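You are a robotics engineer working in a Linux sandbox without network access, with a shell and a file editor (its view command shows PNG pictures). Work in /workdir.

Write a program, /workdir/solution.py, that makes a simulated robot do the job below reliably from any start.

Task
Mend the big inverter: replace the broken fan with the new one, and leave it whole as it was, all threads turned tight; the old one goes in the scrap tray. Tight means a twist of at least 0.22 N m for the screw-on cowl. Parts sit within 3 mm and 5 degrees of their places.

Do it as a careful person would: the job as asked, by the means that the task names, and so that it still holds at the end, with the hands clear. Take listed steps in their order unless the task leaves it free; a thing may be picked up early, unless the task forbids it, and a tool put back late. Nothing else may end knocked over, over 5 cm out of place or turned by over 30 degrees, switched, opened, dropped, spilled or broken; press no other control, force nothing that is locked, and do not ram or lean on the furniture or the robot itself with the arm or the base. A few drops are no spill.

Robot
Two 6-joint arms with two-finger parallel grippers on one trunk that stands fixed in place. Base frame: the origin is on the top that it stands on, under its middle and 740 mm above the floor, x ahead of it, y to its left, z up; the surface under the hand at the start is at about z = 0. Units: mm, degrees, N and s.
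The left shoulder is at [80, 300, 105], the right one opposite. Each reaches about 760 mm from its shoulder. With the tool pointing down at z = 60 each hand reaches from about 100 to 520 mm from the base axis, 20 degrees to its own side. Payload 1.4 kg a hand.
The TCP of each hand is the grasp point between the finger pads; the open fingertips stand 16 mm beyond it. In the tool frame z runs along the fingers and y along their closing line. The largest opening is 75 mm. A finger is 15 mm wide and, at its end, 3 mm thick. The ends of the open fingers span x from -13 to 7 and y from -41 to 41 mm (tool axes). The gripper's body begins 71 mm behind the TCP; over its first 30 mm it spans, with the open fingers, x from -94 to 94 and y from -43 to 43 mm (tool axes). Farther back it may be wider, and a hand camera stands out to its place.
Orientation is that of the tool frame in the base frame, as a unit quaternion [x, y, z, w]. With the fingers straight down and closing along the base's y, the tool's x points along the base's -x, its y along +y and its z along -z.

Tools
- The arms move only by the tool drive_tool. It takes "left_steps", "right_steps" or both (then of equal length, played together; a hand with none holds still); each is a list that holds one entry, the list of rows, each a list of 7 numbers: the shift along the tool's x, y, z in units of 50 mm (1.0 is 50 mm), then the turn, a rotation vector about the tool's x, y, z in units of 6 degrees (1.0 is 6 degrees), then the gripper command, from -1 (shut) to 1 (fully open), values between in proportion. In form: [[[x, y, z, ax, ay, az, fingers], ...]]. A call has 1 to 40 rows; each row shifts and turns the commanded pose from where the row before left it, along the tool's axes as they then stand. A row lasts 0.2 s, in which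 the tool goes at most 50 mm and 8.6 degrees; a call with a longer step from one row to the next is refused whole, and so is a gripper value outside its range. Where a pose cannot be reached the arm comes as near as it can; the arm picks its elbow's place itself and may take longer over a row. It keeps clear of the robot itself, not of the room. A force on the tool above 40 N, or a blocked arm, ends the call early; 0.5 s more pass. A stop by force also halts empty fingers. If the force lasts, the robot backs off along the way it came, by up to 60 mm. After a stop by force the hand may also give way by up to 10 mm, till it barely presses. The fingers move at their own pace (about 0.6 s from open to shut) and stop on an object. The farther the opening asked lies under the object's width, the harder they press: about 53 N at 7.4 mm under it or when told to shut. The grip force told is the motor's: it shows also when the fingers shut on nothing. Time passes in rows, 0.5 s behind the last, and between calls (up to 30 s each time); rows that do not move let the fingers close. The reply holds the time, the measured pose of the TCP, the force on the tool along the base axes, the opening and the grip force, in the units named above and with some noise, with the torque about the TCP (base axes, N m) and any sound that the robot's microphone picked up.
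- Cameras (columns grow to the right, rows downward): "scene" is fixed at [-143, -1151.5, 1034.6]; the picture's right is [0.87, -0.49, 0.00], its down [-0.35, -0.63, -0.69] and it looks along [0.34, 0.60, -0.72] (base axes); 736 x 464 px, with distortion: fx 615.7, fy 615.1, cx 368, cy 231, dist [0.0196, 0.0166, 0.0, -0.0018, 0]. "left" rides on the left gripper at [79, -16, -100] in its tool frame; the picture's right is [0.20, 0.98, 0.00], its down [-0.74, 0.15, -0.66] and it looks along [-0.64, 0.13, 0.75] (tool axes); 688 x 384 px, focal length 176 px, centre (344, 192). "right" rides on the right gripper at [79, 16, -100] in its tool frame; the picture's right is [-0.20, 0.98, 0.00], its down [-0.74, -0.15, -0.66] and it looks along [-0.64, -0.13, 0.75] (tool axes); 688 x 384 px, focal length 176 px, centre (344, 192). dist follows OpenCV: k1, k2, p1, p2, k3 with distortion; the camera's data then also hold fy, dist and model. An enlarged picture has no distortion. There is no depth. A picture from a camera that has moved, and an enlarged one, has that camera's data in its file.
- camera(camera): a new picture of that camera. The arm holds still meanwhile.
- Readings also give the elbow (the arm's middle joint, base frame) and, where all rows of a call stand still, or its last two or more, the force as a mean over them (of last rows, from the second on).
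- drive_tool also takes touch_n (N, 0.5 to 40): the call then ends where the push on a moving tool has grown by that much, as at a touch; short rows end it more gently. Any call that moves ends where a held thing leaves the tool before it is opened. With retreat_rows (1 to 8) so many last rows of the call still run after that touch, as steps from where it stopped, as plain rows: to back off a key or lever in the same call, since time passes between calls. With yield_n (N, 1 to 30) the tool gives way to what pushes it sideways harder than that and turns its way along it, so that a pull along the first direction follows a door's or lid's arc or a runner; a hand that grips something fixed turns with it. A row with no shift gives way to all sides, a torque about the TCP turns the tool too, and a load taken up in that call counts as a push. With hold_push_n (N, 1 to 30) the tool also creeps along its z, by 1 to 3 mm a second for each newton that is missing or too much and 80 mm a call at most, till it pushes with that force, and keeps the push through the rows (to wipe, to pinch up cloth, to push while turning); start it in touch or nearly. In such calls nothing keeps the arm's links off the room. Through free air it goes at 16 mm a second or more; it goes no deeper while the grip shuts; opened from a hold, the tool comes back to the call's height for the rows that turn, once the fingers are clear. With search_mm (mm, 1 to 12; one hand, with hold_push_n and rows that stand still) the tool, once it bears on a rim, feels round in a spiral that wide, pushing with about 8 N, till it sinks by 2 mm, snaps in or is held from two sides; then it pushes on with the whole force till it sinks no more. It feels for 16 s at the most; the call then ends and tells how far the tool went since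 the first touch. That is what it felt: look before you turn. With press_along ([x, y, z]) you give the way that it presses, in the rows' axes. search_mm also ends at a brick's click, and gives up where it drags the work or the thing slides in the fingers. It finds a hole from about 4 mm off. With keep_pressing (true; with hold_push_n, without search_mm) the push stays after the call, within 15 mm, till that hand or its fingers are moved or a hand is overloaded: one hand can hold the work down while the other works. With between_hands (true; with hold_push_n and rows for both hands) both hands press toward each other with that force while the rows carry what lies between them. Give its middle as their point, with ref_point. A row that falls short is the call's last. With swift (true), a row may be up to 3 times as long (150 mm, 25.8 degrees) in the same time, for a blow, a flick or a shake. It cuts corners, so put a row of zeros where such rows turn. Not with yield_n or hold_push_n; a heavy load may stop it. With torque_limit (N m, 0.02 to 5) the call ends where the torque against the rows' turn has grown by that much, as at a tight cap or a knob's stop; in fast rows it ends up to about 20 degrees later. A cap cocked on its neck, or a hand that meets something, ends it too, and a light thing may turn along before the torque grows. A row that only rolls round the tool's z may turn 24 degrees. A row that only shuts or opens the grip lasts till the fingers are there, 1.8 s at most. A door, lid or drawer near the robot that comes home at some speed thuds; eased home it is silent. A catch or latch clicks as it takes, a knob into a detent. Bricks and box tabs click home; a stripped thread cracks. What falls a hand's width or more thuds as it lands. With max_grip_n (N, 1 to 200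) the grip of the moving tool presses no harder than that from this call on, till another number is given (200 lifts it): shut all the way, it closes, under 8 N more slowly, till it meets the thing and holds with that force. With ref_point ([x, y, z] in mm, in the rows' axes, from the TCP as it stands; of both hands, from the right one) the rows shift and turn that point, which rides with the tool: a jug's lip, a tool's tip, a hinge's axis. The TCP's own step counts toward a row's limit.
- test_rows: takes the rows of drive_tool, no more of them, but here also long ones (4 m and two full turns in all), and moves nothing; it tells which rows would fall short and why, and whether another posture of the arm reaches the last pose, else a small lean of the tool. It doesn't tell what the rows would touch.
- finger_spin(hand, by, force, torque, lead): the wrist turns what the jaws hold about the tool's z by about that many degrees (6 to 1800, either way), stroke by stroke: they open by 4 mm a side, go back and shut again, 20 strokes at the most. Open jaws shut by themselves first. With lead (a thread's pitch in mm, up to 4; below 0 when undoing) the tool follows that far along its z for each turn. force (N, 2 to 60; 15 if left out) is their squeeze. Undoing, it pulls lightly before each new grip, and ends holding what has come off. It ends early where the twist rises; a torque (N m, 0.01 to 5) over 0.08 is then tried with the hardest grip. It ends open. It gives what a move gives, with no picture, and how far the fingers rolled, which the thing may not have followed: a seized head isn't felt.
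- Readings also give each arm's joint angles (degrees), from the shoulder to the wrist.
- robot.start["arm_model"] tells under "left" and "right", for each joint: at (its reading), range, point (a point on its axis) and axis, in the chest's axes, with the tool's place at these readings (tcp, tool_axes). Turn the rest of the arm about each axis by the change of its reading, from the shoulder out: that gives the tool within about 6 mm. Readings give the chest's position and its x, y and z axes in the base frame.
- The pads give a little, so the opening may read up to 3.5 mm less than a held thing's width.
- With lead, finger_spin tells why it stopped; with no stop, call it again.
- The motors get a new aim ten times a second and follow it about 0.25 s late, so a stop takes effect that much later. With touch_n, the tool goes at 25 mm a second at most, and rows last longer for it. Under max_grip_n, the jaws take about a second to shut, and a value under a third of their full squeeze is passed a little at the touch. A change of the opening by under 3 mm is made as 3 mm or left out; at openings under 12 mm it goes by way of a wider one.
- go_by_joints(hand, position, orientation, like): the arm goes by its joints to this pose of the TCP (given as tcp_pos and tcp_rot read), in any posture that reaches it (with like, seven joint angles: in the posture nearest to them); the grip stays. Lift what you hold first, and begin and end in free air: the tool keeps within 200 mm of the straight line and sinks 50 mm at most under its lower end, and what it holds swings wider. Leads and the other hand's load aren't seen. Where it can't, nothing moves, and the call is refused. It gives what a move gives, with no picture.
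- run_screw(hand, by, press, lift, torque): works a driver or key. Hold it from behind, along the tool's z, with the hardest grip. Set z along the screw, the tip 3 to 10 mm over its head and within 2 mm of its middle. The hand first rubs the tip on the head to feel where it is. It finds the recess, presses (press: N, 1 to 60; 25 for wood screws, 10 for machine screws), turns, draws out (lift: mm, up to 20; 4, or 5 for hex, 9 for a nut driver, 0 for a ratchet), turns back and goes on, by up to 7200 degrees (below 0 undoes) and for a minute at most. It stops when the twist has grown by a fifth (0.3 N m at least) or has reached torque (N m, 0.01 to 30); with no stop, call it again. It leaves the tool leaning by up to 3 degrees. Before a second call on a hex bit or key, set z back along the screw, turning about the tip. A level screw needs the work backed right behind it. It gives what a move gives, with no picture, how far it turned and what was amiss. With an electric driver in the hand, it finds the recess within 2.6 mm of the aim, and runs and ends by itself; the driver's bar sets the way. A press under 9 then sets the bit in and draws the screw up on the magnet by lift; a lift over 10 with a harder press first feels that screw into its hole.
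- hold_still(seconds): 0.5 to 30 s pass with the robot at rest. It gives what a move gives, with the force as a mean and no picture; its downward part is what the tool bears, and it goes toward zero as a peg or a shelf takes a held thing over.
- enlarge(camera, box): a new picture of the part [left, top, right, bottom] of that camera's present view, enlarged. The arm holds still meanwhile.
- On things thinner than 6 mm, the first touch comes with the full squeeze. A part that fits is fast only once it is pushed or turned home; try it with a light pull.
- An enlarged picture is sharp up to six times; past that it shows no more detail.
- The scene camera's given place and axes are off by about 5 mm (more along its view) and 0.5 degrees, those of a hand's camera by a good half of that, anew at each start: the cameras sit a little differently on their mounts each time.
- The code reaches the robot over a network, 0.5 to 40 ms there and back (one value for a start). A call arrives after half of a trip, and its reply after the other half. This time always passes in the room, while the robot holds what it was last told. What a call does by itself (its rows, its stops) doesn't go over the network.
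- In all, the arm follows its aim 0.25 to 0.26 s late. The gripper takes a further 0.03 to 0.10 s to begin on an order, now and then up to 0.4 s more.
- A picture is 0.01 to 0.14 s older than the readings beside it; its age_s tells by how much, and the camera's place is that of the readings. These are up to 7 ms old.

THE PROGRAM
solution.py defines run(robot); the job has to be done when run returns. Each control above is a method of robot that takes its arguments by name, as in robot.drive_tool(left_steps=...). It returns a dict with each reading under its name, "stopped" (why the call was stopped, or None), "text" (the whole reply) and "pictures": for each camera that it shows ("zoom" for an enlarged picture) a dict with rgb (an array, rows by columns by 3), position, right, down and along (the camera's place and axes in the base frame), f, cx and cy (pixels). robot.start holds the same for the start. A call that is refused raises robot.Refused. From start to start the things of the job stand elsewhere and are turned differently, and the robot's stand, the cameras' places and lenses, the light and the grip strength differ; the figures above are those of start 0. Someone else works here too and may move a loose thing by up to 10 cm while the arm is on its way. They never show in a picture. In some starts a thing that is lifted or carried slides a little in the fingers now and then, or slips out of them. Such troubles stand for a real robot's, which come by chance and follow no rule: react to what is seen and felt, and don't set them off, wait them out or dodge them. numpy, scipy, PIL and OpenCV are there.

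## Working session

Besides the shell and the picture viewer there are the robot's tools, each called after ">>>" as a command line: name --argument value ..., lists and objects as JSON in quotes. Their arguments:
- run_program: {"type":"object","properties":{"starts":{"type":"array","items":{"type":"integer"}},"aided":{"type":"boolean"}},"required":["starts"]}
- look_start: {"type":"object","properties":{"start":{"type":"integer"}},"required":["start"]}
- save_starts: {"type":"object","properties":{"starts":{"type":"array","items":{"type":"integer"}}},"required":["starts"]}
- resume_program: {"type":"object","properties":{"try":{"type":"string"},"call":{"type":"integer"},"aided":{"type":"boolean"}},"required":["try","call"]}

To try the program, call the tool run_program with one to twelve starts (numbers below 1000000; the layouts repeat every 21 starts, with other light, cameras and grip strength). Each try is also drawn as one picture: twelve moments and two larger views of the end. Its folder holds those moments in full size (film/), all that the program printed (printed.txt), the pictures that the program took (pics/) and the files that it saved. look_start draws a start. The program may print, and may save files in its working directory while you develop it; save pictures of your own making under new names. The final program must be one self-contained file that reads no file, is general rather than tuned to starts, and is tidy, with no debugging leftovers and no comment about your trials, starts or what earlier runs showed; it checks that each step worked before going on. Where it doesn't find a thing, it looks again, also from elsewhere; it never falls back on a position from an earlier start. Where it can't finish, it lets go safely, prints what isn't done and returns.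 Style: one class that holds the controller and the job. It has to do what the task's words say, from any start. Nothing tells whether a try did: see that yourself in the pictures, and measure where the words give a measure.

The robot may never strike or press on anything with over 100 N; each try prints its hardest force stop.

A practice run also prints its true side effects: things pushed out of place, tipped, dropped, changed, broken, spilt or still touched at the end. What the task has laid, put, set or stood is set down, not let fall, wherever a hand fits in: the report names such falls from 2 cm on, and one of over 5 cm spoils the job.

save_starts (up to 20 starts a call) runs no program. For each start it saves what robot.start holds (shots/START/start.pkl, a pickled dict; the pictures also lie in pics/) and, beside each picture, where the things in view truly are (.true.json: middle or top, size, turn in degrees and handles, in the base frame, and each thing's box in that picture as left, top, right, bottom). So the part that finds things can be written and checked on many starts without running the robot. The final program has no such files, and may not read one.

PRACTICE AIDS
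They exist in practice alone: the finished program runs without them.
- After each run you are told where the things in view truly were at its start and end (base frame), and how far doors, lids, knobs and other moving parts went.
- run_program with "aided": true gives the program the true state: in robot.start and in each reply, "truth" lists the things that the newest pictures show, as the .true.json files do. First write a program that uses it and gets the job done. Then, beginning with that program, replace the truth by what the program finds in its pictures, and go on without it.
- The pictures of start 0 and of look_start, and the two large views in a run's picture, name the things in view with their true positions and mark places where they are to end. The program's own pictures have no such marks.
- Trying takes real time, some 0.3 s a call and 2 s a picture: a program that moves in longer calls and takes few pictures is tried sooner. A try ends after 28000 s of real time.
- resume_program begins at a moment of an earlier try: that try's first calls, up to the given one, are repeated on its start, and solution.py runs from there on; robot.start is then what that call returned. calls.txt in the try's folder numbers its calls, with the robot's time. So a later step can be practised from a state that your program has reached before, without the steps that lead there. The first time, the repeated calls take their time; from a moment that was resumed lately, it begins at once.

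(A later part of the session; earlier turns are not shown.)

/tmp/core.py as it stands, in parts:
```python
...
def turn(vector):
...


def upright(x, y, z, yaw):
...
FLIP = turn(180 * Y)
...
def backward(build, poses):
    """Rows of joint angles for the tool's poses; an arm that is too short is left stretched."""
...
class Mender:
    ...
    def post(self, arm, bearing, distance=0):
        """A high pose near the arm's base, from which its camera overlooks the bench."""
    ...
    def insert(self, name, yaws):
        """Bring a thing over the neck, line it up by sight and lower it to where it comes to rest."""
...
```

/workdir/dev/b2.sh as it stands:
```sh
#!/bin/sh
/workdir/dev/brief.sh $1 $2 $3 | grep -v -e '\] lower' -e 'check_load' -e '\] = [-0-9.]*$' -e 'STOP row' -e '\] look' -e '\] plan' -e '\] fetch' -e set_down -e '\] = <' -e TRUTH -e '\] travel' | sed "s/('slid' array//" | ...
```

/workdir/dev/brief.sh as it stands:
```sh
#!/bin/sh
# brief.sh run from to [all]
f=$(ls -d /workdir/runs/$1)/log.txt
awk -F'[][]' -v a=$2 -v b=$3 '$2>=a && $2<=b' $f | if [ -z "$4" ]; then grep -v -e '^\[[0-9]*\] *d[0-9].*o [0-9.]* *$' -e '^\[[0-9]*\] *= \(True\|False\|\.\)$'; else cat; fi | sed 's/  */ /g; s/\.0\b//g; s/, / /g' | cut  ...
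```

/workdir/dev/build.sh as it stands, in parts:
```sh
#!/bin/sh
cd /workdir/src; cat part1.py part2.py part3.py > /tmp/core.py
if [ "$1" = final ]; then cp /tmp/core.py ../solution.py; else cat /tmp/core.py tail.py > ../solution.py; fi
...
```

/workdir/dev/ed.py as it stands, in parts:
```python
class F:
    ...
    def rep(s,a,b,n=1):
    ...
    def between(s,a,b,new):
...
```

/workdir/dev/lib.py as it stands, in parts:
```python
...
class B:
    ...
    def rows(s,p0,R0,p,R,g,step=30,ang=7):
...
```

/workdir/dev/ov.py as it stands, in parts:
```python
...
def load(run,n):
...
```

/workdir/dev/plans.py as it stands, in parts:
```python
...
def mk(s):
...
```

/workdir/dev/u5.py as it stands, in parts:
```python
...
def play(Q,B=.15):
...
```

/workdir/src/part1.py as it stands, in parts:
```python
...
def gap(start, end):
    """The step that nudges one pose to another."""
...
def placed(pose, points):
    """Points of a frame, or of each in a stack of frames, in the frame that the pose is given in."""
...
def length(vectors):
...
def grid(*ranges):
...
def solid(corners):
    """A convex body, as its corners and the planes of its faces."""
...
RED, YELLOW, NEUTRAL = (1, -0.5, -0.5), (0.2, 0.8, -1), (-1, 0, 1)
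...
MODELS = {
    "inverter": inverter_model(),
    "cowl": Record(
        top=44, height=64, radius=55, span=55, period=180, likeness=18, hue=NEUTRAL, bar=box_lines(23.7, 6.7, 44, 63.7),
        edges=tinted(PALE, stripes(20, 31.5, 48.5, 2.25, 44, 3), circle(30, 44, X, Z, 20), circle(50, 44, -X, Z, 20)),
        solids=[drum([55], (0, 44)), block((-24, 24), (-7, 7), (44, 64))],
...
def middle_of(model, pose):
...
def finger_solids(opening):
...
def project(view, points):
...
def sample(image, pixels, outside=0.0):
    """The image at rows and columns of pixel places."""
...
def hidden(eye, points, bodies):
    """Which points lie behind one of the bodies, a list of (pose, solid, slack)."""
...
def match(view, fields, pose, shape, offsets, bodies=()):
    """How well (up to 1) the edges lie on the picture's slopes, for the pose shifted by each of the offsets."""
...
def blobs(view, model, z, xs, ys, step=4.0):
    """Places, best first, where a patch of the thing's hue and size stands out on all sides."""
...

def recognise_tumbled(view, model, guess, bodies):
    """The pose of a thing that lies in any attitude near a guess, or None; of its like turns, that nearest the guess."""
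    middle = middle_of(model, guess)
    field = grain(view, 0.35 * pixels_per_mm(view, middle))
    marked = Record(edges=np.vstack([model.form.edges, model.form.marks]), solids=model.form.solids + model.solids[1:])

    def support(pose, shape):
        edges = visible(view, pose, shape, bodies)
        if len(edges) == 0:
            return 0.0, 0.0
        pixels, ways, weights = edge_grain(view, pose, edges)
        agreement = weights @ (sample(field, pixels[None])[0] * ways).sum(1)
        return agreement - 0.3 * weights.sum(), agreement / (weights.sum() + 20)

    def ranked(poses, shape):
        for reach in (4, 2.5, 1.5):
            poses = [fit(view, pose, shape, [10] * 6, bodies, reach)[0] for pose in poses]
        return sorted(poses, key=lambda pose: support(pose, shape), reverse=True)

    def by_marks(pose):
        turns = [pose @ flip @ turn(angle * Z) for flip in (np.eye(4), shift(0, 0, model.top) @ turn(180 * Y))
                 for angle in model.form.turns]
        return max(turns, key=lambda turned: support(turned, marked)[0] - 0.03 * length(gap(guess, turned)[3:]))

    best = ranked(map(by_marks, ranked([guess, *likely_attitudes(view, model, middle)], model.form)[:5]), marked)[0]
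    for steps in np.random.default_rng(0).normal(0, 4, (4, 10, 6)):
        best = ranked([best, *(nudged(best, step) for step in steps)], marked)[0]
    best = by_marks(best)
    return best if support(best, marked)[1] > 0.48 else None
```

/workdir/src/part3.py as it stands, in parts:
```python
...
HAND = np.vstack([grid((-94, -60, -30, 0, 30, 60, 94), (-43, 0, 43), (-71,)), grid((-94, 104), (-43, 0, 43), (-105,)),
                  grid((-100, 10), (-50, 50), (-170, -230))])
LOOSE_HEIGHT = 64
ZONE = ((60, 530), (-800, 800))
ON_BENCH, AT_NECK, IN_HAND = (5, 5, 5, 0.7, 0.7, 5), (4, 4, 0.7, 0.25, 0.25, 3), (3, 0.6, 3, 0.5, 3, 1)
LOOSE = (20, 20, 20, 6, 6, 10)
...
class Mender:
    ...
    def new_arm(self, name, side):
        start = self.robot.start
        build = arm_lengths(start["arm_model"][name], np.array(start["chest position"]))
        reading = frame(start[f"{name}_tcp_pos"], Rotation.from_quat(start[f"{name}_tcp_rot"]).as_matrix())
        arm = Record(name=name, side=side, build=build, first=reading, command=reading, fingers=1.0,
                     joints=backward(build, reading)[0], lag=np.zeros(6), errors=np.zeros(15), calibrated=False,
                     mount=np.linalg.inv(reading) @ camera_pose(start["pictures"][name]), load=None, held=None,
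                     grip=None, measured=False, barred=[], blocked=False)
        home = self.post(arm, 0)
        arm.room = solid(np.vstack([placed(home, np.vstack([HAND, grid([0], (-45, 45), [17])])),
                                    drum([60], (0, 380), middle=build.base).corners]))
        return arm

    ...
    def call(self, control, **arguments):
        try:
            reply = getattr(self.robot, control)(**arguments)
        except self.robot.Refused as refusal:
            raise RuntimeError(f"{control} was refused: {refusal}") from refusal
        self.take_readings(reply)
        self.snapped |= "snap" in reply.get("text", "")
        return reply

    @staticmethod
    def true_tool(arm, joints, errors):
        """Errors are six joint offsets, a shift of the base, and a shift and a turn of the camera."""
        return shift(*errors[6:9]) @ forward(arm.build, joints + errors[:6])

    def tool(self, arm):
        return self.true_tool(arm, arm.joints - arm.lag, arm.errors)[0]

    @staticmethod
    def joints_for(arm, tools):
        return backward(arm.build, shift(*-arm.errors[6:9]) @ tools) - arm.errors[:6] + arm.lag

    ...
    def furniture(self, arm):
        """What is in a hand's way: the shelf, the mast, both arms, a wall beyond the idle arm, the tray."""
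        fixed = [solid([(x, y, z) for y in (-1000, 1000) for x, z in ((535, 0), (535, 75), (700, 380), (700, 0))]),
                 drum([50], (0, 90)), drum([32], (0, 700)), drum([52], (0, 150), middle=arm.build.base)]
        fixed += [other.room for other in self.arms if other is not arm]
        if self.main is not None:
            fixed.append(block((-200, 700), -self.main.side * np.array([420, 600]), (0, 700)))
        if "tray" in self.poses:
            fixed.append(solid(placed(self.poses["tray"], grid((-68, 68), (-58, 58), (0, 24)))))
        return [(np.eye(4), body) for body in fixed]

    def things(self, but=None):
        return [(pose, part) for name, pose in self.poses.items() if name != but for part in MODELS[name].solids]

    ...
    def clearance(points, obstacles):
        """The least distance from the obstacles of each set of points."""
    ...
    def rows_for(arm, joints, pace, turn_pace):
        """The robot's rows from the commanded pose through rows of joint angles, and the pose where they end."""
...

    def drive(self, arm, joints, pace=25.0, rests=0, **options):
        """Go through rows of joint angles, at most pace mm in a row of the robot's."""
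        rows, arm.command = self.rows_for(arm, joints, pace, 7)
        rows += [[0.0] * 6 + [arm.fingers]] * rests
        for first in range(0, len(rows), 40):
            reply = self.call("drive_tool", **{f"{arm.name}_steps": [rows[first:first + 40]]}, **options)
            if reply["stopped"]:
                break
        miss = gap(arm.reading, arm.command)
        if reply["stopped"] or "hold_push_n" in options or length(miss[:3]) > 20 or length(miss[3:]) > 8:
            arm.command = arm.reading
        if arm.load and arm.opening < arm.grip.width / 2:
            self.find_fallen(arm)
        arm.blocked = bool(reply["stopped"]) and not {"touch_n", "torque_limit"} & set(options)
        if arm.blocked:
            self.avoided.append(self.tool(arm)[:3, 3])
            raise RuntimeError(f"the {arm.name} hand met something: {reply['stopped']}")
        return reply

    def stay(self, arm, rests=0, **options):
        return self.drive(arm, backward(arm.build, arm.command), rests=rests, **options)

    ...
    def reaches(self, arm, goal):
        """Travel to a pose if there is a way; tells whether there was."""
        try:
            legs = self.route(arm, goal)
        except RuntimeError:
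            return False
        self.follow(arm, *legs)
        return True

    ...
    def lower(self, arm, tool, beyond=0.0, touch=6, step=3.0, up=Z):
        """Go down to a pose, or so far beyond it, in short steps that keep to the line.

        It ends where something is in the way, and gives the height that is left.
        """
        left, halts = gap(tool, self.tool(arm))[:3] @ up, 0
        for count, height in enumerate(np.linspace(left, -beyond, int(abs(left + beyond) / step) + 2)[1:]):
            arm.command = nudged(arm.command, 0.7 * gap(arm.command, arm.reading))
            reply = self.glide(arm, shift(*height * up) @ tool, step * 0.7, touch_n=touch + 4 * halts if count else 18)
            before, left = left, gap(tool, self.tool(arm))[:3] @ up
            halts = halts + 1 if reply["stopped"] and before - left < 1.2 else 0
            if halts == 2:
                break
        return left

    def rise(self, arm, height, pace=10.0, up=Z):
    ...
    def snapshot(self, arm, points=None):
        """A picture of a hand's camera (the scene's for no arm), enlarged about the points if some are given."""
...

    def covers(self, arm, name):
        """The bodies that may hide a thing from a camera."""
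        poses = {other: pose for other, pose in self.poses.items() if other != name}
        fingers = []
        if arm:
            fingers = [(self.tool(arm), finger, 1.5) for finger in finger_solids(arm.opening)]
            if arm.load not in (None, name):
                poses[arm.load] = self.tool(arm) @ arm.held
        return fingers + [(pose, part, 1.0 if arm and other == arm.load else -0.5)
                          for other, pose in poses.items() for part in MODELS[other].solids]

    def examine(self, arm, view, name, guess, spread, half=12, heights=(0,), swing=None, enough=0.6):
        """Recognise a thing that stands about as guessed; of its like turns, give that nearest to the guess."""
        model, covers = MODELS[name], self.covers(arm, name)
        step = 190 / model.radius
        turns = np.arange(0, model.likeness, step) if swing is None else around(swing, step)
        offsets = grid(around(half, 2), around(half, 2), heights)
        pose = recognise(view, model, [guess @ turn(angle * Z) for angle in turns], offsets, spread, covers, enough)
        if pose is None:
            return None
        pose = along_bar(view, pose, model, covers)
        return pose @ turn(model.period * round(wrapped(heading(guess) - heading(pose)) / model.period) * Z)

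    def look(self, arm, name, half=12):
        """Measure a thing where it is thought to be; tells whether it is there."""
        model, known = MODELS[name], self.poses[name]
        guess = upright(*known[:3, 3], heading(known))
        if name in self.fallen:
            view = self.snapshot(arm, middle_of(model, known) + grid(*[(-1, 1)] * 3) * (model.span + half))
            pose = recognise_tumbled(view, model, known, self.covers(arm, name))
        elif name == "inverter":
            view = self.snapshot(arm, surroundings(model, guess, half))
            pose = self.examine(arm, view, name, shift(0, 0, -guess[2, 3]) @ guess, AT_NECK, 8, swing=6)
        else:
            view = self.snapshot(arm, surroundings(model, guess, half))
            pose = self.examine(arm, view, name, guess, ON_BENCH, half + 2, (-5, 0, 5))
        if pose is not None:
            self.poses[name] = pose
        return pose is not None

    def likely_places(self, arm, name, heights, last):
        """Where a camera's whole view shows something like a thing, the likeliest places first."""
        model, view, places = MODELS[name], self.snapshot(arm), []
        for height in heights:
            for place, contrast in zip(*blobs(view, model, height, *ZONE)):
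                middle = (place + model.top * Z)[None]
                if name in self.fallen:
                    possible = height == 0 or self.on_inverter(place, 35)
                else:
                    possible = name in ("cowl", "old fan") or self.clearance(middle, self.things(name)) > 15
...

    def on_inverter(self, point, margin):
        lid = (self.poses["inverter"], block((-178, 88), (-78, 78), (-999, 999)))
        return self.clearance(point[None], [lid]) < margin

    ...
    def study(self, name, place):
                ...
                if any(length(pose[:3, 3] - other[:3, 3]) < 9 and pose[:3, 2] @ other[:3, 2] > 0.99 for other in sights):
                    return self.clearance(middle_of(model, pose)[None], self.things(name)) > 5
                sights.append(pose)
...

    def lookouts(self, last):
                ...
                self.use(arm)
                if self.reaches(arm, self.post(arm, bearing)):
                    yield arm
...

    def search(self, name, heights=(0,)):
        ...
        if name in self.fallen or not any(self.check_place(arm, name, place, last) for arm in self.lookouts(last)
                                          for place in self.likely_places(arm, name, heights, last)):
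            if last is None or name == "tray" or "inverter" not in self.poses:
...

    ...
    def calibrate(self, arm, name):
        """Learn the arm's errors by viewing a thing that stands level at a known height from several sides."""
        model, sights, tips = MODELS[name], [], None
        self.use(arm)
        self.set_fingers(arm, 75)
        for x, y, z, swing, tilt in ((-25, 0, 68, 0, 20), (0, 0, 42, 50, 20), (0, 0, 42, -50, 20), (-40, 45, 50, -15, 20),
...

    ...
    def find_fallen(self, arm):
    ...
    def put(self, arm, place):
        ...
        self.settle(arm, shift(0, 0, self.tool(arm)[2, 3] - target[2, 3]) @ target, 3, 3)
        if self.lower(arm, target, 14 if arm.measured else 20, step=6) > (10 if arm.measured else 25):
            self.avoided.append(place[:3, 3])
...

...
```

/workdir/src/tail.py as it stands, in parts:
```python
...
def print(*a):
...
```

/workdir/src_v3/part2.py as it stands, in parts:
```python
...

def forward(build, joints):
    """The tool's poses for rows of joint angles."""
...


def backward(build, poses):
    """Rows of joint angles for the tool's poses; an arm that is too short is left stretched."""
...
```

```bash
cd /workdir; for s in 53 55 56; do n=$(grep INJECT runs/027_start$s/log.txt | head -1 | sed 's/\[\([0-9]*\)\].*/\1/'); echo "== $s"; dev/b2.sh 027_start$s $n 600 140 | grep -v -e approach -e STEP -e 'lambda' -e Traceback| awk '/FAIL/{f++; if(f>5) next} /study/{s++; if(s>7) next} {print}' | head -22; done
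```

```text
== 53
[180] INJECT cowl tilted
[182] find_fallen left
[184] search cowl
[185] study cowl [410.1 35.6 0. ]
[191] t45 cowl FAIL truth ([470 -9 32] 0)
[194] t46 cowl FAIL truth ([470 -9 32] 0)
[194] study cowl [512. 216. 88.]
[200] t47 cowl FAIL truth ([470 -9 32] 0)
[204] t48 cowl FAIL truth ([470 -9 32] 0)
[204] study cowl [432. 172. 88.]
[207] t49 cowl FAIL truth ([470 -9 32] 0)
[210] study cowl [528. 72. 0.]
[220] study cowl [456. -24. 0.]
[223] t53 cowl OK [468.4 -15.8 36.2] lean 1 axis [-0. 0. 1.] truth ([470 -9 32] 0)
[229] t54 cowl OK [468.4 -15.8 37.1] lean 1 axis [-0. 0. 1.] truth ([470 -9 32] 0)
[229] study cowl [380. 236. 88.]
[232] t55 cowl OK [421. 280.1 62.3] lean 129 axis [ 0.8 0.2 -0.6] truth ([470 -9 32] 0)
[235] t56 cowl OK [413.3 281.6 56.2] lean 142 axis [ 0.4 0.5 -0.8] truth ([470 -9 32] 0)
[238] t57 cowl OK [409.9 266.8 57.8] lean 176 axis [-0.1 -0. -1. ] truth ([470 -9 32] 0)
[241] t58 cowl OK [418.8 276.4 54.5] lean 142 axis [ 0.6 0.1 -0.8] truth ([470 -9 32] 0)
[244] t59 cowl OK [400.2 269.8 62.1] lean 168 axis [ 0.1 0.2 -1. ] truth ([470 -9 32] 0)
[244] study cowl [ 372. -204. 0.]
== 55
[142] INJECT cowl edge
[144] find_fallen right
[146] search cowl
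[147] study cowl [ 244.6 -436.6 88. ]
[148] d3 <247 -442.4 242.3 y2.4 l25.6> e [ 3.3 -3. -0.8 -0.5 -0.3 -0.2] F [0.1 -0.5 -2.8] Tz 0 o 75 ['heard: thud thud']
[151] t26 cowl FAIL truth ([-104 332 -708] 155)
[154] t27 cowl FAIL truth ([-104 332 -708] 155)
[154] study cowl [ 236. -372. 88.]
[157] t28 cowl OK [ 276.9 -357.4 63.4] lean 129 axis [ 0.7 -0.3 -0.6] truth ([-104 332 -708] 155)
[160] t29 cowl OK [ 272.9 -340.3 59.3] lean 136 axis [ 0.6 0.2 -0.7] truth ([-104 332 -708] 155)
[164] t30 cowl FAIL truth ([-104 332 -708] 155)
[167] t31 cowl FAIL truth ([-104 332 -708] 155)
[170] t32 cowl OK [ 256.7 -352.3 62.7] lean 174 axis [-0.1 0. -1. ] truth ([-104 332 -708] 155)
[170] study cowl [ 292. -496. 0.]
[174] t33 cowl FAIL truth ([-104 332 -708] 155)
[177] study cowl [ 236. -480. 0.]
[184] study cowl [ 188. -412. 0.]
[188] t37 cowl OK [ 222.9 -414.2 10.6] lean 102 axis [ 0.5 0.8 -0.2] truth ([-104 332 -708] 155)
[192] t38 cowl OK [ 218.8 -392.4 5.3] lean 79 axis [0.5 0.8 0.2] truth ([-104 332 -708] 155)
[198] t40 cowl OK [ 206. -382.9 36.8] lean 97 axis [ 0.6 0.8 -0.1] truth ([-104 332 -708] 155)
[201] t41 cowl OK [ 199.6 -394.9 53. ] lean 125 axis [ 0.4 0.7 -0.6] truth ([-104 332 -708] 155)
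[201] study cowl [ 308. -324. 88.]
== 56
[132] INJECT cowl edge
[134] find_fallen right
[136] search cowl
[137] study cowl [ 278.9 -225.9 88. ]
[141] t20 cowl FAIL truth ([180 -221 32] 155)
[143] t21 cowl FAIL truth ([180 -221 32] 155)
[143] study cowl [ 336. -196. 88.]
[147] t22 cowl OK [ 369.9 -192.9 53.9] lean 179 axis [-0. -0. -1.] truth ([180 -221 32] 155)
[150] t23 cowl OK [ 369.7 -178.5 59.8] lean 138 axis [ 0.3 0.6 -0.7] truth ([180 -221 32] 155)
[153] t24 cowl OK [ 375.2 -210.2 57.5] lean 138 axis [ 0.5 -0.5 -0.7] truth ([180 -221 32] 155)
[156] t25 cowl OK [ 372.7 -185.1 61.3] lean 141 axis [ 0.5 0.4 -0.8] truth ([180 -221 32] 155)
[160] t26 cowl OK [ 365.3 -194.8 56.7] lean 170 axis [ 0.1 0.2 -1. ] truth ([180 -221 32] 155)
[160] study cowl [ 456. -212. 88.]
[163] t27 cowl FAIL truth ([180 -221 32] 155)
[168] t28 cowl FAIL truth ([180 -221 32] 155)
[168] study cowl [ 256. -180. 0.]
[172] t29 cowl FAIL truth ([180 -221 32] 155)
[176] study cowl [ 360. -176. 0.]
[179] t31 cowl OK [ 384.1 -195.3 57.5] lean 123 axis [ 0.8 -0. -0.5] truth ([180 -221 32] 155)
[182] t32 cowl OK [ 364.1 -183.7 55.8] lean 180 axis [-0. 0. -1.] truth ([180 -221 32] 155)
[185] t33 cowl OK [ 378.8 -213.7 60.1] lean 123 axis [ 0.5 -0.6 -0.5] truth ([180 -221 32] 155)
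[188] t34 cowl OK [ 369. -186.5 56.1] lean 180 axis [-0. 0. -1.] truth ([180 -221 32] 155)
```

```bash
cd /workdir; dev/brief.sh 027_start53 220 229 all | grep -v ' d[0-9]' | cut -c1-150; grep -E 'INJECT|STEP|PRINT Set' runs/027_start57/log.txt | cut -c1-70 | tr '\n' ' '; n=$(grep 'INJECT old' runs/027_start57/log.txt | sed 's/\[\([0-9]*\)\].*/\1/');  dev/b2.sh 027_start57 $n 1200 140 | awk '/FAIL/{f++; if(f>6) next} /study/{s++; if(s>12) next} {print}' | head -36
```

```text
[220] study cowl [456. -24. 0.]
[222] look left cowl 25
[223] t53 cowl OK [468.4 -15.8 36.2] lean 1 axis [-0. 0. 1.] truth ([470 -9 32] 0)
[223] = True
[228] look left cowl 25
[229] t54 cowl OK [468.4 -15.8 37.1] lean 1 axis [-0. 0. 1.] truth ([470 -9 32] 0)
[229] = True
[229] = False
[229] study cowl [380. 236. 88.]
[0] STEP survey real 0s [47] STEP remove_cowl real 64s [162] STEP remove_filter real 287s [190]  INJECT filter tilted [229] PRINT Setback: the filter slipped out of the hand. [351] STEP scrap_old_fan real 1191s [372] INJECT old fan edge [483] PRINT Setback: the old fan slipped out of the hand. [711] PRINT Setback: the old fan was not found. [925] PRINT Setback: the old fan was not found. [1173] PRINT Setback: the old fan was not found. [1173] STEP <lambda> real 4422s [1173] STEP <lambda> real 4422s [372] INJECT old fan edge
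[374] find_fallen right
[376] search old fan
[377] study old fan [ 361.1 -303.3 88. ]
[380] t63 old fan FAIL truth ([168 -383 21] 0)
[382] t64 old fan FAIL truth ([168 -383 21] 0)
[382] study old fan [ 404. -336. 88.]
[386] t65 old fan FAIL truth ([168 -383 21] 0)
[389] t66 old fan FAIL truth ([168 -383 21] 0)
[389] study old fan [ 400. -108. 0.]
[394] t67 old fan OK [399.8 -95.5 23. ] lean 1 axis [-0. -0. 1.] truth ([168 -383 21] 0)
[397] t68 old fan OK [398.8 -94.5 21.8] lean 2 axis [-0. -0. 1.] truth ([168 -383 21] 0)
[397] study old fan [ 524. -388. 88.]
[403] t69 old fan FAIL truth ([168 -383 21] 0)
[408] t70 old fan FAIL truth ([168 -383 21] 0)
[409] study old fan [ 256. -280. 0.]
[416] study old fan [ 464. -356. 88.]
[432] study old fan [ 376. -152. 88.]
[439] t76 old fan OK [399.7 -93.9 21.6] lean 2 axis [ 0. -0. 1.] truth ([168 -383 21] 0)
[442] t77 old fan OK [399.4 -95.6 21.9] lean 2 axis [-0. -0. 1.] truth ([168 -383 21] 0)
[442] study old fan [ 396. -248. 88.]
[452] study old fan [ 328. -452. 88.]
[460] study old fan [ 388. -424. 88.]
[466] study old fan [ 448. -204. 88.]
[469] t84 old fan OK [ 429.5 -214.3 126.7] lean 148 axis [-0.5 0.2 -0.8] truth ([168 -383 21] 0)
[476] t86 old fan OK [ 459.7 -202.7 104.1] lean 148 axis [-0.5 -0. -0.8] truth ([168 -383 21] 0)
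[479] t87 old fan OK [ 460.5 -220.8 101.8] lean 144 axis [-0.6 0.2 -0.8] truth ([168 -383 21] 0)
[483] t88 old fan OK [ 459.3 -207.8 104.6] lean 146 axis [-0.6 0.1 -0.8] truth ([168 -383 21] 0)
[483] PRINT Setback: the old fan slipped out of the hand.
[483] = (right grip(w25 c25 phi90) <227.7 50.2 11.2 y-30 l22>)
[484] approach right <434 -207.1 131.5 y-93.4 l55.8> [-26.5 1. 18. ]
[489] t89 old fan OK [ 464.7 -201.9 90.6] lean 150 axis [-0.5 0. -0.9] truth ([168 -383 21] 0)
[489] = (right grip(w25 c25 phi90) <322.8 -495.8 17.2 y-90 l35>)
[490] approach right <438.3 -198.4 115.1 y100.8 l60.9> [-27.1 7. 15.6]
[496] search old fan (0 55 88)
[497] study old fan [ 468.7 -201.9 88. ]
```

```bash
cd /workdir; grep -E 'INJECT|STEP|PRINT Set' runs/027_start54/log.txt | cut -c1-70 | tr '\n' ' '; echo; dev/brief.sh 027_start54 355 380 all | grep -v -e TRUTH | cut -c1-170 | tail -32
```

```text
[0] STEP survey real 0s [37] STEP remove_cowl real 51s [132]  INJECT cowl tilted [151] PRINT Setback: the cowl slipped out of the hand. [151] STEP remove_filter real 343s [176]  INJECT filter tilted [188] PRINT Setback: the filter slipped out of the hand. [188] STEP scrap_old_fan real 460s [215] INJECT old fan tilted [228] PRINT Setback: the old fan slipped out of the hand. [269] STEP fit_new_fan real 661s [317] STEP fit_filter real 756s [358] STEP fit_cowl real 836s [374] PRINT Setback: the left hand met something: stopped in row 9 (le [375] STEP <lambda> real 874s [377] STEP <lambda> real 879s 
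[361] d1 <356.1 -255.9 157.8 y7.3 l11.9> e [ 0.6 -0.6 0.7 -0.2 0.1 -1.3] F [4.4 0.7 1.8] Tz -0.05 o 32.1 
[361] approach right <218.3 156.3 72.1 y109.9 l31.4> [ 0.2 -0.8 32. ]
[363] d21 <225.7 155.7 157.5 y108.3 l31> e [ 7.3 0.2 -0.2 -0.3 -0.2 -1.7] F [-3.8 -7.5 -4.1] Tz -0.07 o 32.1 
[364] d2 <216.6 156.5 154.3 y110.2 l30.8> e [-0.4 0.4 -3.6 -0.7 -0.1 0.1] F [4 9.6 4.2] Tz -0.08 o 32.1 
[365] d4 <214.6 152.7 101.4 y110.5 l30.5> e [-2.4 -3.2 -2.8 -1.1 0.2 0.8] F [3.9 8.2 2.4] Tz -0.08 o 32.1 
[366] d1 <216.6 157.8 104.6 y111.3 l31.9> e [-0.5 1.7 0.5 0.5 -0.5 0.5] F [2.4 6.3 0.8] Tz 0.03 o 32.1 
[366] = True
[366] look right cowl 22
[367] v51 cowl FAIL <235.8 154.1 15.3 y-56.5 l0.6> 0.17 24 truth ([165 195] 0 -75 0)
[367] = False
[367] search cowl (0 88)
[368] check_place right cowl [152. 192. 0.] <216.3 162.6 8.1 y-70.2 l1.4>
[369] v52 cowl OK <157.8 188.4 11.5 y105 l1.6> 0.85 117 truth ([165 195] 0 -75 0)
[369] = True
[369] plan cowl .
[369] = (left grip(w48 c7 phi10) <205 46.5 0 y-150 l0>)
[369] travel right <230 -300 205 y0 l12>
[370] d7 <218.2 162.3 208.2 y113.2 l34.9> e [ 2.5 4.2 3.5 1.8 -0.8 0.2] F [0.6 1.4 0.2] Tz -0.02 o 32.1 
[371] d25 <234.8 -296.5 197.3 y0.8 l12.7> e [ 4.8 2.5 -7.7 1.8 -0.6 1.1] F [1.7 0.7 2] Tz 0.07 o 32.1 
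[372] d2 <229.4 -300.2 203.3 y-0.3 l12> e [-0.7 0.6 -1.7 0.2 0. 0.1] F [-0.2 -1.3 -3.2] Tz 0.05 o 32.1 
[372] calibrate left cowl
[373] d1 <230.1 300.1 207.6 y0.1 l13.8> e [0.1 0.5 2.6 0.1 0.2 0.1] F [-0.6 -0.2 0.3] Tz -0.02 o 75 
[374] d9 <159.1 237.8 212.2 y-33.4 l24.1> e [28.5 11.4 4.6 3.1 3.8 13.1] F [0.3 1.8 -2.3] Tz -0.05 o 75 STOP row 9 the arm was blocked (forearm on somethin ['the left for
[374] PRINT Setback: the left hand met something: stopped in row 9 (left hand): the arm was blocked (forearm on something outside); the commanded pose is now the measured
[375] d9 <161.2 238.2 222.3 y-32.2 l28.2> e [ 2.4 0.8 -19.9 3.4 4.9 1.7] F [12 13.7 4.7] Tz -0.02 o 75 STOP row 7 the arm was blocked (forearm on somethin ['the left fore
[375] PRINT Not done (the left hand met something: stopped in row 7 (left hand): the arm was blocked (forearm on something outside); the commanded pose is now the measure
[375] ; the commanded pose is now the measured one
[375] STEP <lambda> real 874s
[375] travel left <230 300 205 y0 l12>
[376] d6 <229.4 298.5 220.3 y-0.7 l18.6> e [-0.6 -1.1 -2. -0.2 0.4 -0.7] F [-0.9 -1.2 -0.9] Tz -0.04 o 75 ['the left forearm leant on something up to 34 N' 'hardest press
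[377] d2 <230.2 298.3 204.4 y-0.5 l14.3> e [ 0.2 -1.8 -0.6 -0.1 -0.2 -0.5] F [-0.1 0.2 1.9] Tz -0.05 o 75 ['hardest press of base trunk or arm so far: 54 N' 'stops so far
[377] STEP <lambda> real 879s
```

```bash
cd /workdir; grep -E '^\[37[45]\] +d' runs/027_start54/log.txt | cut -c150-600; sed -n '374,376p' runs/027_start54/calls.txt | cut -c1-200; cat > /tmp/e.py <<'E'
import sys; sys.path.insert(0,'/workdir/dev')
from plans import *
m=mk(12); a=m.arms[0]; print(a.build.base,a.build.links,a.build.offset)
def elbow(q):
    return a.build.base+sum(Rotation.from_euler("ZY",[q[0],p],degrees=True).apply(l) for p,l in zip((0,q[1]),a.build.links))
for T in (upright(159.1,237.8,212.2,-33.4)@turn(-24.1*Y)@FLIP, m.post(a,0), m.post(a,-40), m.post(a,-75)):
    q=backward(a.build,T)[0]; print(q.round(),elbow(q).round())
E
python3 /tmp/e.py; python3 dev/mont.py 2 700 runs/027_start54/film/$(ls runs/027_start54/film | tail -2 | head -1) shots/12/pics/000_scene.png; ls runs/027_start54/film
```

```text
forearm on somethin ['the left forearm leant on something, up to 67 N', 'hardest press of base, trunk or arm so far: 54 N', 'stops so far: 1']
ed (forearm on somethin ['the left forearm leant on something, up to 45 N', 'hardest press of base, trunk or arm so far: 54 N', 'stops so far: 2']
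374 545.5 s drive_tool
375 547.3 s drive_tool
376 549.1 s drive_tool
[ 60.1 300.  105. ] [[ 2.00002492e+01 -0.00000000e+00  0.00000000e+00]
 [ 3.13134702e-02  0.00000000e+00  2.64023576e+02]
 [ 2.44959617e+02 -0.00000000e+00  5.99852980e+01]
 [-4.90622549e-03  0.00000000e+00 -7.39567734e+01]] [ 43.94348756  -0.         166.27046216]
[-32. -40. 109.  86.  91.   2.] [-67. 379. 307.]
[  0. -20. 101.  87.  90.  -0.] [-10. 300. 353.]
[-40. -20. 101.  87.  90.  -0.] [  6. 345. 353.]
[-75. -20. 101.  87.  90.  -0.] [ 42. 368. 353.]
00_0s.png
01_24s.png
02_37s.png
03_60s.png
04_91s.png
05_122s.png
06_163s.png
07_217s.png
08_285s.png
09_360s.png
10_460s.png
11_550s.png
```

View /workdir/pics/a.png

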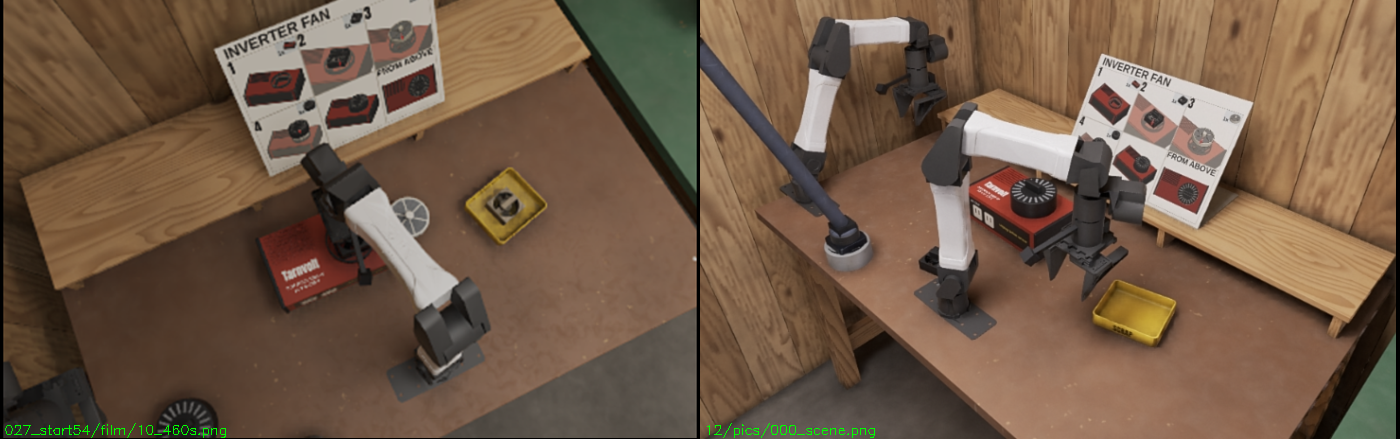

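```bash
cd /workdir; ls runs/027_start57/pics | grep -v json | grep -v zoom | awk -F_ '$1>372' | head -30 | tr '\n' ' '; ls runs/027_start53/*.pkl | grep state; cat > /tmp/e.py <<'E'
import sys; sys.path.insert(0,'/workdir/dev')
from plans import *
import glob
f=sorted(glob.glob('/workdir/runs/027_start53/state*.pkl'),key=lambda s:int(s.split('state')[1][:-4]))[1]
S=pickle.load(open(f,'rb')); print(f,{k:v[:3,3].round() for k,v in S['poses'].items()})
for n in (53,54):
    d=pickle.load(open(f'/workdir/runs/027_start53/v{n}.pkl','rb')); print(d[6].round(2))
E
python3 /tmp/e.py
```

```text
1016_right.png 1047_scene.png 1065_right.png 1080_scene.png 1097_right.png 1098_scene.png 1116_right.png 1126_scene.png 1131_right.png 1139_scene.png 1143_right.png 1152_scene.png 1159_left.png 1184_scene.png 1191_left.png 1201_scene.png 1215_left.png 1231_scene.png 424_right.png 457_scene.png 477_right.png 478_scene.png 480_right.png 481_scene.png 502_right.png 510_scene.png 548_right.png 573_scene.png 603_right.png 618_scene.png runs/027_start53/state0.pkl
runs/027_start53/state576.pkl
runs/027_start53/state579.pkl
runs/027_start53/state85.pkl
/workdir/runs/027_start53/state85.pkl {'cowl': array([404., 271.,  86.]), 'inverter': array([401., 268.,   0.]), 'tray': array([450., -88.,   0.]), 'new fan': array([183., 187.,   0.])}
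[[ 2.0000e-02  1.0000e+00 -0.0000e+00  4.6846e+02]
 [-1.0000e+00  2.0000e-02  2.0000e-02 -1.6360e+01]
 [ 2.0000e-02  0.0000e+00  1.0000e+00  4.2200e+00]
 [ 0.0000e+00  0.0000e+00  0.0000e+00  1.0000e+00]]
[[ 2.0000e-02  1.0000e+00 -1.0000e-02  4.6868e+02]
 [-1.0000e+00  2.0000e-02  1.0000e-02 -1.6310e+01]
 [ 1.0000e-02  1.0000e-02  1.0000e+00  5.0600e+00]
 [ 0.0000e+00  0.0000e+00  0.0000e+00  1.0000e+00]]
```

```bash
cd /workdir; dev/b2.sh 027_start53 0 85 150 | grep -v -e errors | cut -c1-130 | tail -32
```

```text
[57] check_place left tray [ 376. -192. 0.] None
[58] v21 tray FAIL <386.9 -173.6 0.6 y112.9 l0.6> 0.17 6 truth ([414 -150] 0 -72 0)
[58] check_place left tray [272. 252. 0.] None
[59] v22 tray FAIL <282.1 257.5 0.2 y46.9 l0.1> 0.52 14 truth ([414 -150] 0 -72 0)
[59] check_place left tray [ 456. -784. 0.] None
[60] v23 tray FAIL <439.6 -755.8 -2.8 y90.7 l0.4> 0.31 22 truth ([414 -150] 0 -72 0)
[61] check_place None tray [ 412. -132. 0.] None
[62] v24 tray FAIL <406.9 -158.5 -8.1 y107.5 l0.6> 0.62 42 truth ([414 -150] 0 -72 0)
[62] check_place None tray [520. 268. 0.] None
[63] v25 tray FAIL <507.1 270.4 1 y90.9 l0> 0.53 20 truth ([414 -150] 0 -72 0)
[63] check_place None tray [520. 120. 0.] None
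[64] v26 tray FAIL <509.4 143.6 0.7 y91 l0> 0.33 20 truth ([414 -150] 0 -72 0)
[68] check_place None tray [ 412. -132. 0.] None
[69] v27 tray FAIL <406.9 -158.6 -8.1 y107.5 l0.6> 0.62 42 truth ([414 -150] 0 -72 0)
[69] check_place None tray [100. 712. 0.] None
[70] v28 tray FAIL <102.7 707.9 0.8 y95.8 l0.2> 0.29 21 truth ([414 -150] 0 -72 0)
[70] check_place None tray [520. 268. 0.] None
[71] v29 tray FAIL <507.3 272 0.8 y91 l0> 0.53 20 truth ([414 -150] 0 -72 0)
[75] check_place None tray [ 412. -132. 0.] None
[76] v30 tray FAIL <407 -158.5 -8.2 y107.5 l0.6> 0.62 42 truth ([414 -150] 0 -72 0)
[76] check_place None tray [520. 264. 0.] None
[77] v31 tray FAIL <507.3 270.1 0.8 y91 l0> 0.55 21 truth ([414 -150] 0 -72 0)
[77] check_place None tray [136. 268. 0.] None
[78] v32 tray FAIL <156.6 266.6 0.4 y-0.1 l0.2> 0.29 21 truth ([414 -150] 0 -72 0)
[82] check_place right tray [ 420. -100. 0.] None
[83] v33 tray OK <449.9 -88.3 -17.3 y21.8 l1.6> 0.90 53 truth ([414 -150] 0 -72 0)
[83] search new fan
[84] check_place None new fan [180. 184. 0.] None
[85] v34 new fan OK <184.8 194.4 -10.3 y47.7 l0.7> 0.89 121 truth ([190 200] 0 48 0)
[85] PRINT Done: find the parts.
[85] STEP remove_cowl real 126s
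[85] grip_cowl 1
```

```bash
cd /workdir; python3 dev/mont.py 2 688 runs/027_start57/pics/{424_right,457_scene,603_right,618_scene}.png; cat runs/027_start57/pics/424_right.json | tr -d ' \n' | cut -c1-400
```

```text
{"position":[259.9,-279.4,268.6],"right":[0.2428,0.9693,0.038],"down":[0.5732,-0.175,0.8005],"along":[0.7826,-0.1725,-0.5981],"f":175.9,"cx":344.0,"cy":192.0,"age_s":0.045}
```

View /workdir/pics/a.png

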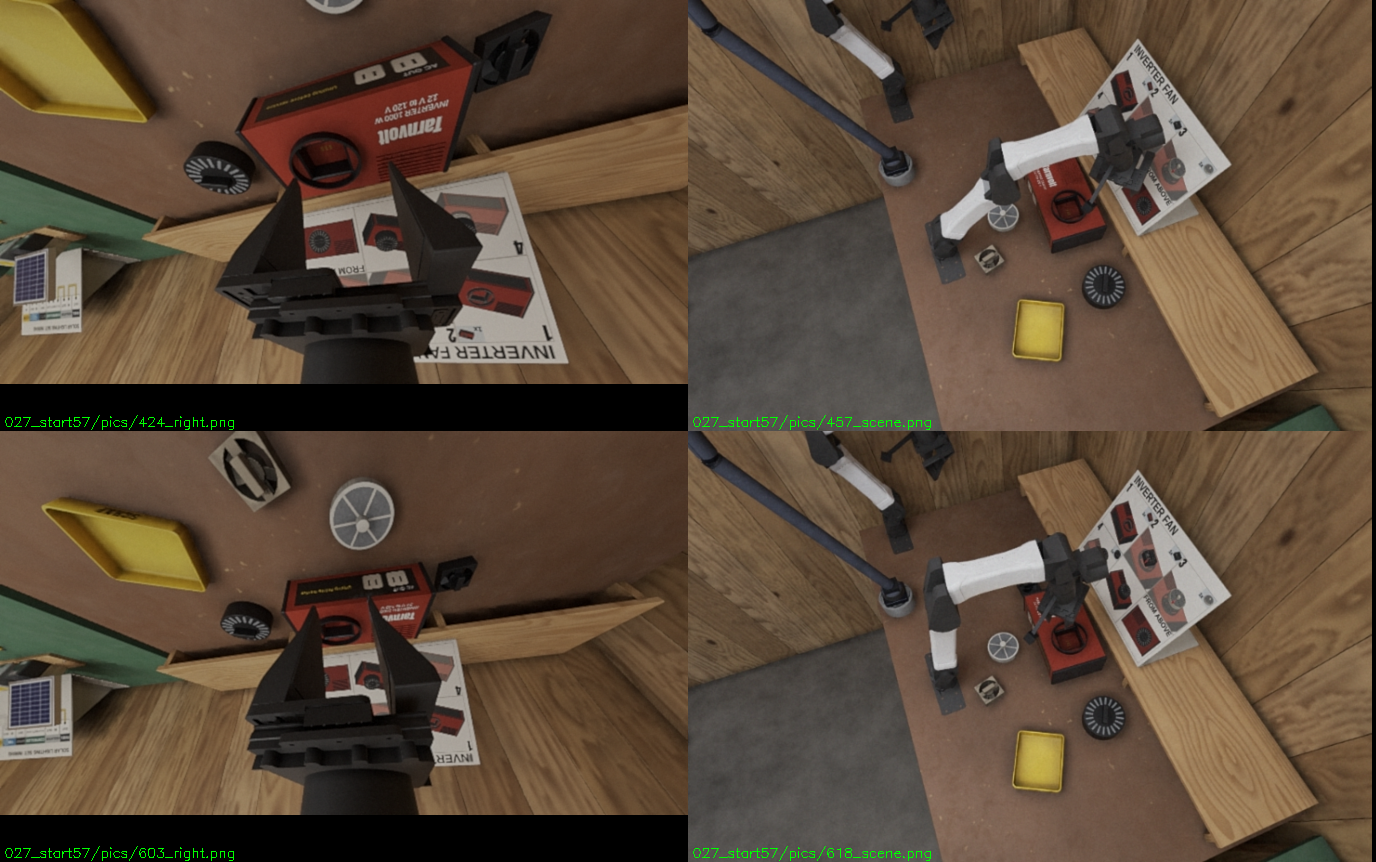

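```bash
cd /workdir
python3 - <<'E'
import sys; sys.path.insert(0,'dev')
from ed import F
with F('part2.py') as f:
    f.between('def forward(build, joints):','def backward(','''def skeleton(build, joints):
    """The places of the base, the shoulder, the elbow and the two wrist joints, for rows of joint angles."""
    q = np.atleast_2d(joints)
    pitches = np.cumsum(np.c_[np.zeros(len(q)), q[:, 1:4] - (0, 90, 90)], axis=1)
    links = [Rotation.from_euler("ZY", np.c_[q[:, 0], pitch], degrees=True).apply(link)
             for pitch, link in zip(pitches.T, build.links)]
    return build.base + np.cumsum([np.zeros((len(q), 3)), *links], axis=0)


def forward(build, joints):
    """The tool's poses for rows of joint angles."""
    q = np.atleast_2d(joints)
    axes = (Rotation.from_euler("ZY", np.c_[q[:, 0], q[:, 1:4].sum(1) - 180], degrees=True)
            * Rotation.from_euler("XZ", np.c_[90 - q[:, 4], -q[:, 5]], degrees=True)).as_matrix() @ FLIP[:3, :3]
    poses = np.tile(np.eye(4), (len(q), 1, 1))
    poses[:, :3, :3], poses[:, :3, 3] = axes, skeleton(build, q)[-1] + axes @ build.offset
    return poses


''')
with F('part1.py') as f:
    f.rep('''def recognise_tumbled(view''','''def redness(view, points):
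    """The share of the points at which the picture shows the inverter's red."""
    colours = sample(view.rgb, project(view, points)[None])[0]
    return np.mean(colours @ RED > 0.25 * colours.sum(1))


def recognise_tumbled(view''')
with F('part3.py') as f:
    f.rep('''    @staticmethod
    def leeway(arm, joints):
        return np.minimum(joints - arm.build.limits[:, 0], arm.build.limits[:, 1] - joints).min(-1)
''','''    def leeway(self, arm, joints):
        """How far the joints are from their ends, and the idle arm's elbow from the wall that may be beside it."""
        least = np.minimum(joints - arm.build.limits[:, 0], arm.build.limits[:, 1] - joints).min(-1)
        if arm is self.main:
            return least
        swing = np.radians(arm.side * joints[:, 0])
        elbow = arm.side * skeleton(arm.build, joints)[2, :, 1] + 55 * abs(np.sin(swing)) + 45 * abs(np.cos(swing))
        return np.minimum(least, (WALL + 8 - elbow) / 2)
''')
    f.rep('np.array([420, 600])','np.array([WALL, 600])')
    f.rep('LOOSE_HEIGHT = 64\n','LOOSE_HEIGHT = 64\nWALL = 420\n')
    f.rep('''grip=None, measured=False, barred=[], blocked=False)''','''grip=None, measured=False, barred=[])''')
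    f.between('    def drive(self, arm, joints','    def stay(self','''    def play(self, arm, joints, pace, rests=0, **options):
        rows, arm.command = self.rows_for(arm, joints, pace, 7)
        rows += [[0.0] * 6 + [arm.fingers]] * rests
        for first in range(0, len(rows), 40):
            reply = self.call("drive_tool", **{f"{arm.name}_steps": [rows[first:first + 40]]}, **options)
            if reply["stopped"]:
                break
        miss = gap(arm.reading, arm.command)
        if reply["stopped"] or "hold_push_n" in options or length(miss[:3]) > 20 or length(miss[3:]) > 8:
            arm.command = arm.reading
        return reply

    def drive(self, arm, joints, pace=25.0, rests=0, **options):
        """Go through rows of joint angles, at most pace mm in a row of the robot's; back off from what stops the arm."""
        way = np.vstack([arm.joints, joints])
        reply = self.play(arm, joints, pace, rests, **options)
        if arm.load and arm.opening < arm.grip.width / 2:
            self.find_fallen(arm)
        if reply["stopped"] and not {"touch_n", "torque_limit"} & set(options):
            self.avoided.append(self.tool(arm)[:3, 3])
            self.play(arm, way[:max(length(way - arm.joints).argmin(), 1)][::-1][:3], 8)
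            raise RuntimeError(f"the {arm.name} arm met something")
        return reply

''')
    f.rep('''                    if arm.blocked:
                        self.rise(arm, 30, 5)
''','')
    f.rep('''        for count, height in enumerate(np.linspace(left, -beyond, int(abs(left + beyond) / step) + 2)[1:]):
''','''        heights = np.linspace(left, -beyond, int(abs(left + beyond) / step) + 2)[1:]
        for count, height in enumerate([*heights, -beyond]):
''')
    f.rep('''            if halts == 2:
                break
        return left''','''            if halts == 2 or height == -beyond and not reply["stopped"]:
                break
        return left''')
    f.between('    def covers(self, arm, name):','    def examine(','''    def limbs(self, arm):
        """An arm and its hand as rough bodies."""
        joints = skeleton(arm.build, arm.joints)[:, 0]
        joints[0, 2], ball = 0, np.vstack([48 * np.eye(3), -48 * np.eye(3), grid(*[(-28, 28)] * 3)])
        links = [solid(np.vstack([start + ball, end + ball])) for start, end in zip(joints, joints[1:])]
        return [(np.eye(4), link, 0) for link in links] + [(self.tool(arm), solid(HAND), 0)]

    def covers(self, arm, name):
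        """The bodies that may hide a thing from a camera."""
        poses = {other: pose for other, pose in self.poses.items() if other != name}
        bodies = [limb for other in self.arms if other is not arm for limb in self.limbs(other)]
        bodies += [(self.tool(other), finger, 1.5) for other in self.arms for finger in finger_solids(other.opening)]
        if arm and arm.load not in (None, name):
            poses[arm.load] = self.tool(arm) @ arm.held
        return bodies + [(pose, part, 1.0 if arm and other == arm.load else -0.5)
                         for other, pose in poses.items() for part in MODELS[other].solids]

''')
    f.rep('''            pose = recognise_tumbled(view, model, known, self.covers(arm, name))
''','''            pose = recognise_tumbled(view, model, known, self.covers(arm, name))
            pose = pose if pose is not None and self.plausible(view, name, pose) else None
''')
    f.between('    def likely_places(self','    def on_inverter(','''    def plausible(self, view, name, pose):
        """Whether a pose can be a thing's: not sunk in the bench or in another thing, and not just the lid's print."""
        corners, middle = placed(pose, MODELS[name].solids[0].corners), middle_of(MODELS[name], pose)
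        others = self.things(name, "tray")
        inside = middle + (np.linspace(0.2, 0.9, 8)[:, None, None] * (corners - middle)).reshape(-1, 3)
        return (min(corners[:, 2].min(), self.clearance(corners, others)) > -12
                and self.clearance(middle[None], others) > 3 and redness(view, inside) < 0.4)

    def likely_places(self, arm, name, heights, last):
        """Where a camera's whole view shows something like a thing, the likeliest places first."""
        model, view, covers, places = MODELS[name], self.snapshot(arm), self.covers(arm, name), []
        eye = view.pose[:3, 3]
        for height in heights:
            for place, contrast in zip(*blobs(view, model, height, *ZONE)):
                middle = (place + model.top * Z)[None]
                if name in self.fallen:
                    middle = eye + (middle - eye) * (eye[2] - height - 5) / (eye[2] - middle[0, 2])
                    possible = height == 0 or self.on_inverter(middle[0], 0)
                else:
                    possible = name in ("cowl", "old fan") or self.clearance(middle, self.things(name)) > 15
                if possible and not hidden(eye, middle, covers)[0]:
                    nearness = 0 if last is None else np.exp(-length(place[:2] - last[:2, 3]) / 150)
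                    places.append((contrast * (1 + 2 * nearness), place))
        return [place for _, place in sorted(places, key=lambda entry: -entry[0])]

''')
    f.rep('''    def things(self, but=None):
        return [(pose, part) for name, pose in self.poses.items() if name != but for part in MODELS[name].solids]''',
    '''    def things(self, *but):
        return [(pose, part) for name, pose in self.poses.items() if name not in but for part in MODELS[name].solids]''')
    f.rep('return self.clearance(middle_of(model, pose)[None], self.things(name)) > 5','return True')
    f.rep('for place in self.likely_places(arm, name, heights, last)):','for place in self.likely_places(arm, name, heights, last)[:3]):')
    f.rep('if self.reaches(arm, self.post(arm, bearing)):','if self.reaches(arm, self.post(arm, bearing, 0 if arm is self.main else 230)):')
    f.rep('(10 if arm.measured else 25)','(15 if arm.measured else 25)')
    f.rep('14 if arm.measured else 20, step=6','20, step=6')
    f.rep('''        model, sights, tips = MODELS[name], [], None
''','''        model, sights, tips = MODELS[name], [], None
        self.poses[name][2, 3] *= self.poses[name][2, 3] > 20
''')
E
dev/build.sh; cat > dev/lp.py <<'E'
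import sys; sys.path.insert(0,'/workdir/dev')
from plans import *
import glob,re,os
from PIL import Image
# rank of the true place among likely_places for whole pictures taken in fallen searches
for d in sys.argv[1:]:
    d='/workdir/runs/'+d; L=open(d+'/log.txt').read().split('\n'); s=int(d.split('start')[1])
    states=sorted(int(f.split('state')[1][:-4]) for f in glob.glob(d+'/state*.pkl'))
    pics=sorted((int(os.path.basename(f).split('_')[0]),f) for f in glob.glob(d+'/pics/*.png') if 'zoom' not in f)
    ev=[]; name=None; tools={}
    for l in L:
        m=re.match(r'\[(\d+)\] +t\d+ (cowl|filter|old fan|new fan) .*truth \(\[(.*?)\], (\d+)',l)
        if m: ev.append((int(m[1]),m[2],np.array(m[3].split(','),float)))
    print(d[-11:],len(pics))
E
grep -n "def search_fallen" -A14 src/part3.py
```

```text
489:    def search_fallen(self, name, last):
490-        neck, below, studied = self.poses["inverter"][:3, 3], middle_of(MODELS[name], last) * (1, 1, 0), []
491-        firsts = [neck + 80 * Z] if length(below - neck) < 45 else [below + 88 * Z * self.on_inverter(below, 0)]
492-        for arm in self.lookouts(last):
493-            for place in firsts + self.likely_places(arm, name, (0, 88), last):
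494-                if all(length(place - other) > 30 for other in studied):
495-                    studied.append(place)
496-                    if self.study(name, place):
497-                        return self.note_if_upright(name)
498-        self.poses[name] = last
499-        raise RuntimeError(f"the {name} was not found")
500-
501-    def note_if_upright(self, name):
502-        """A thing that has landed level on the bench, or a cowl back on its neck, counts as fallen no longer."""
503-        pose = np.linalg.inv(self.poses["inverter"]) @ self.poses[name]
```

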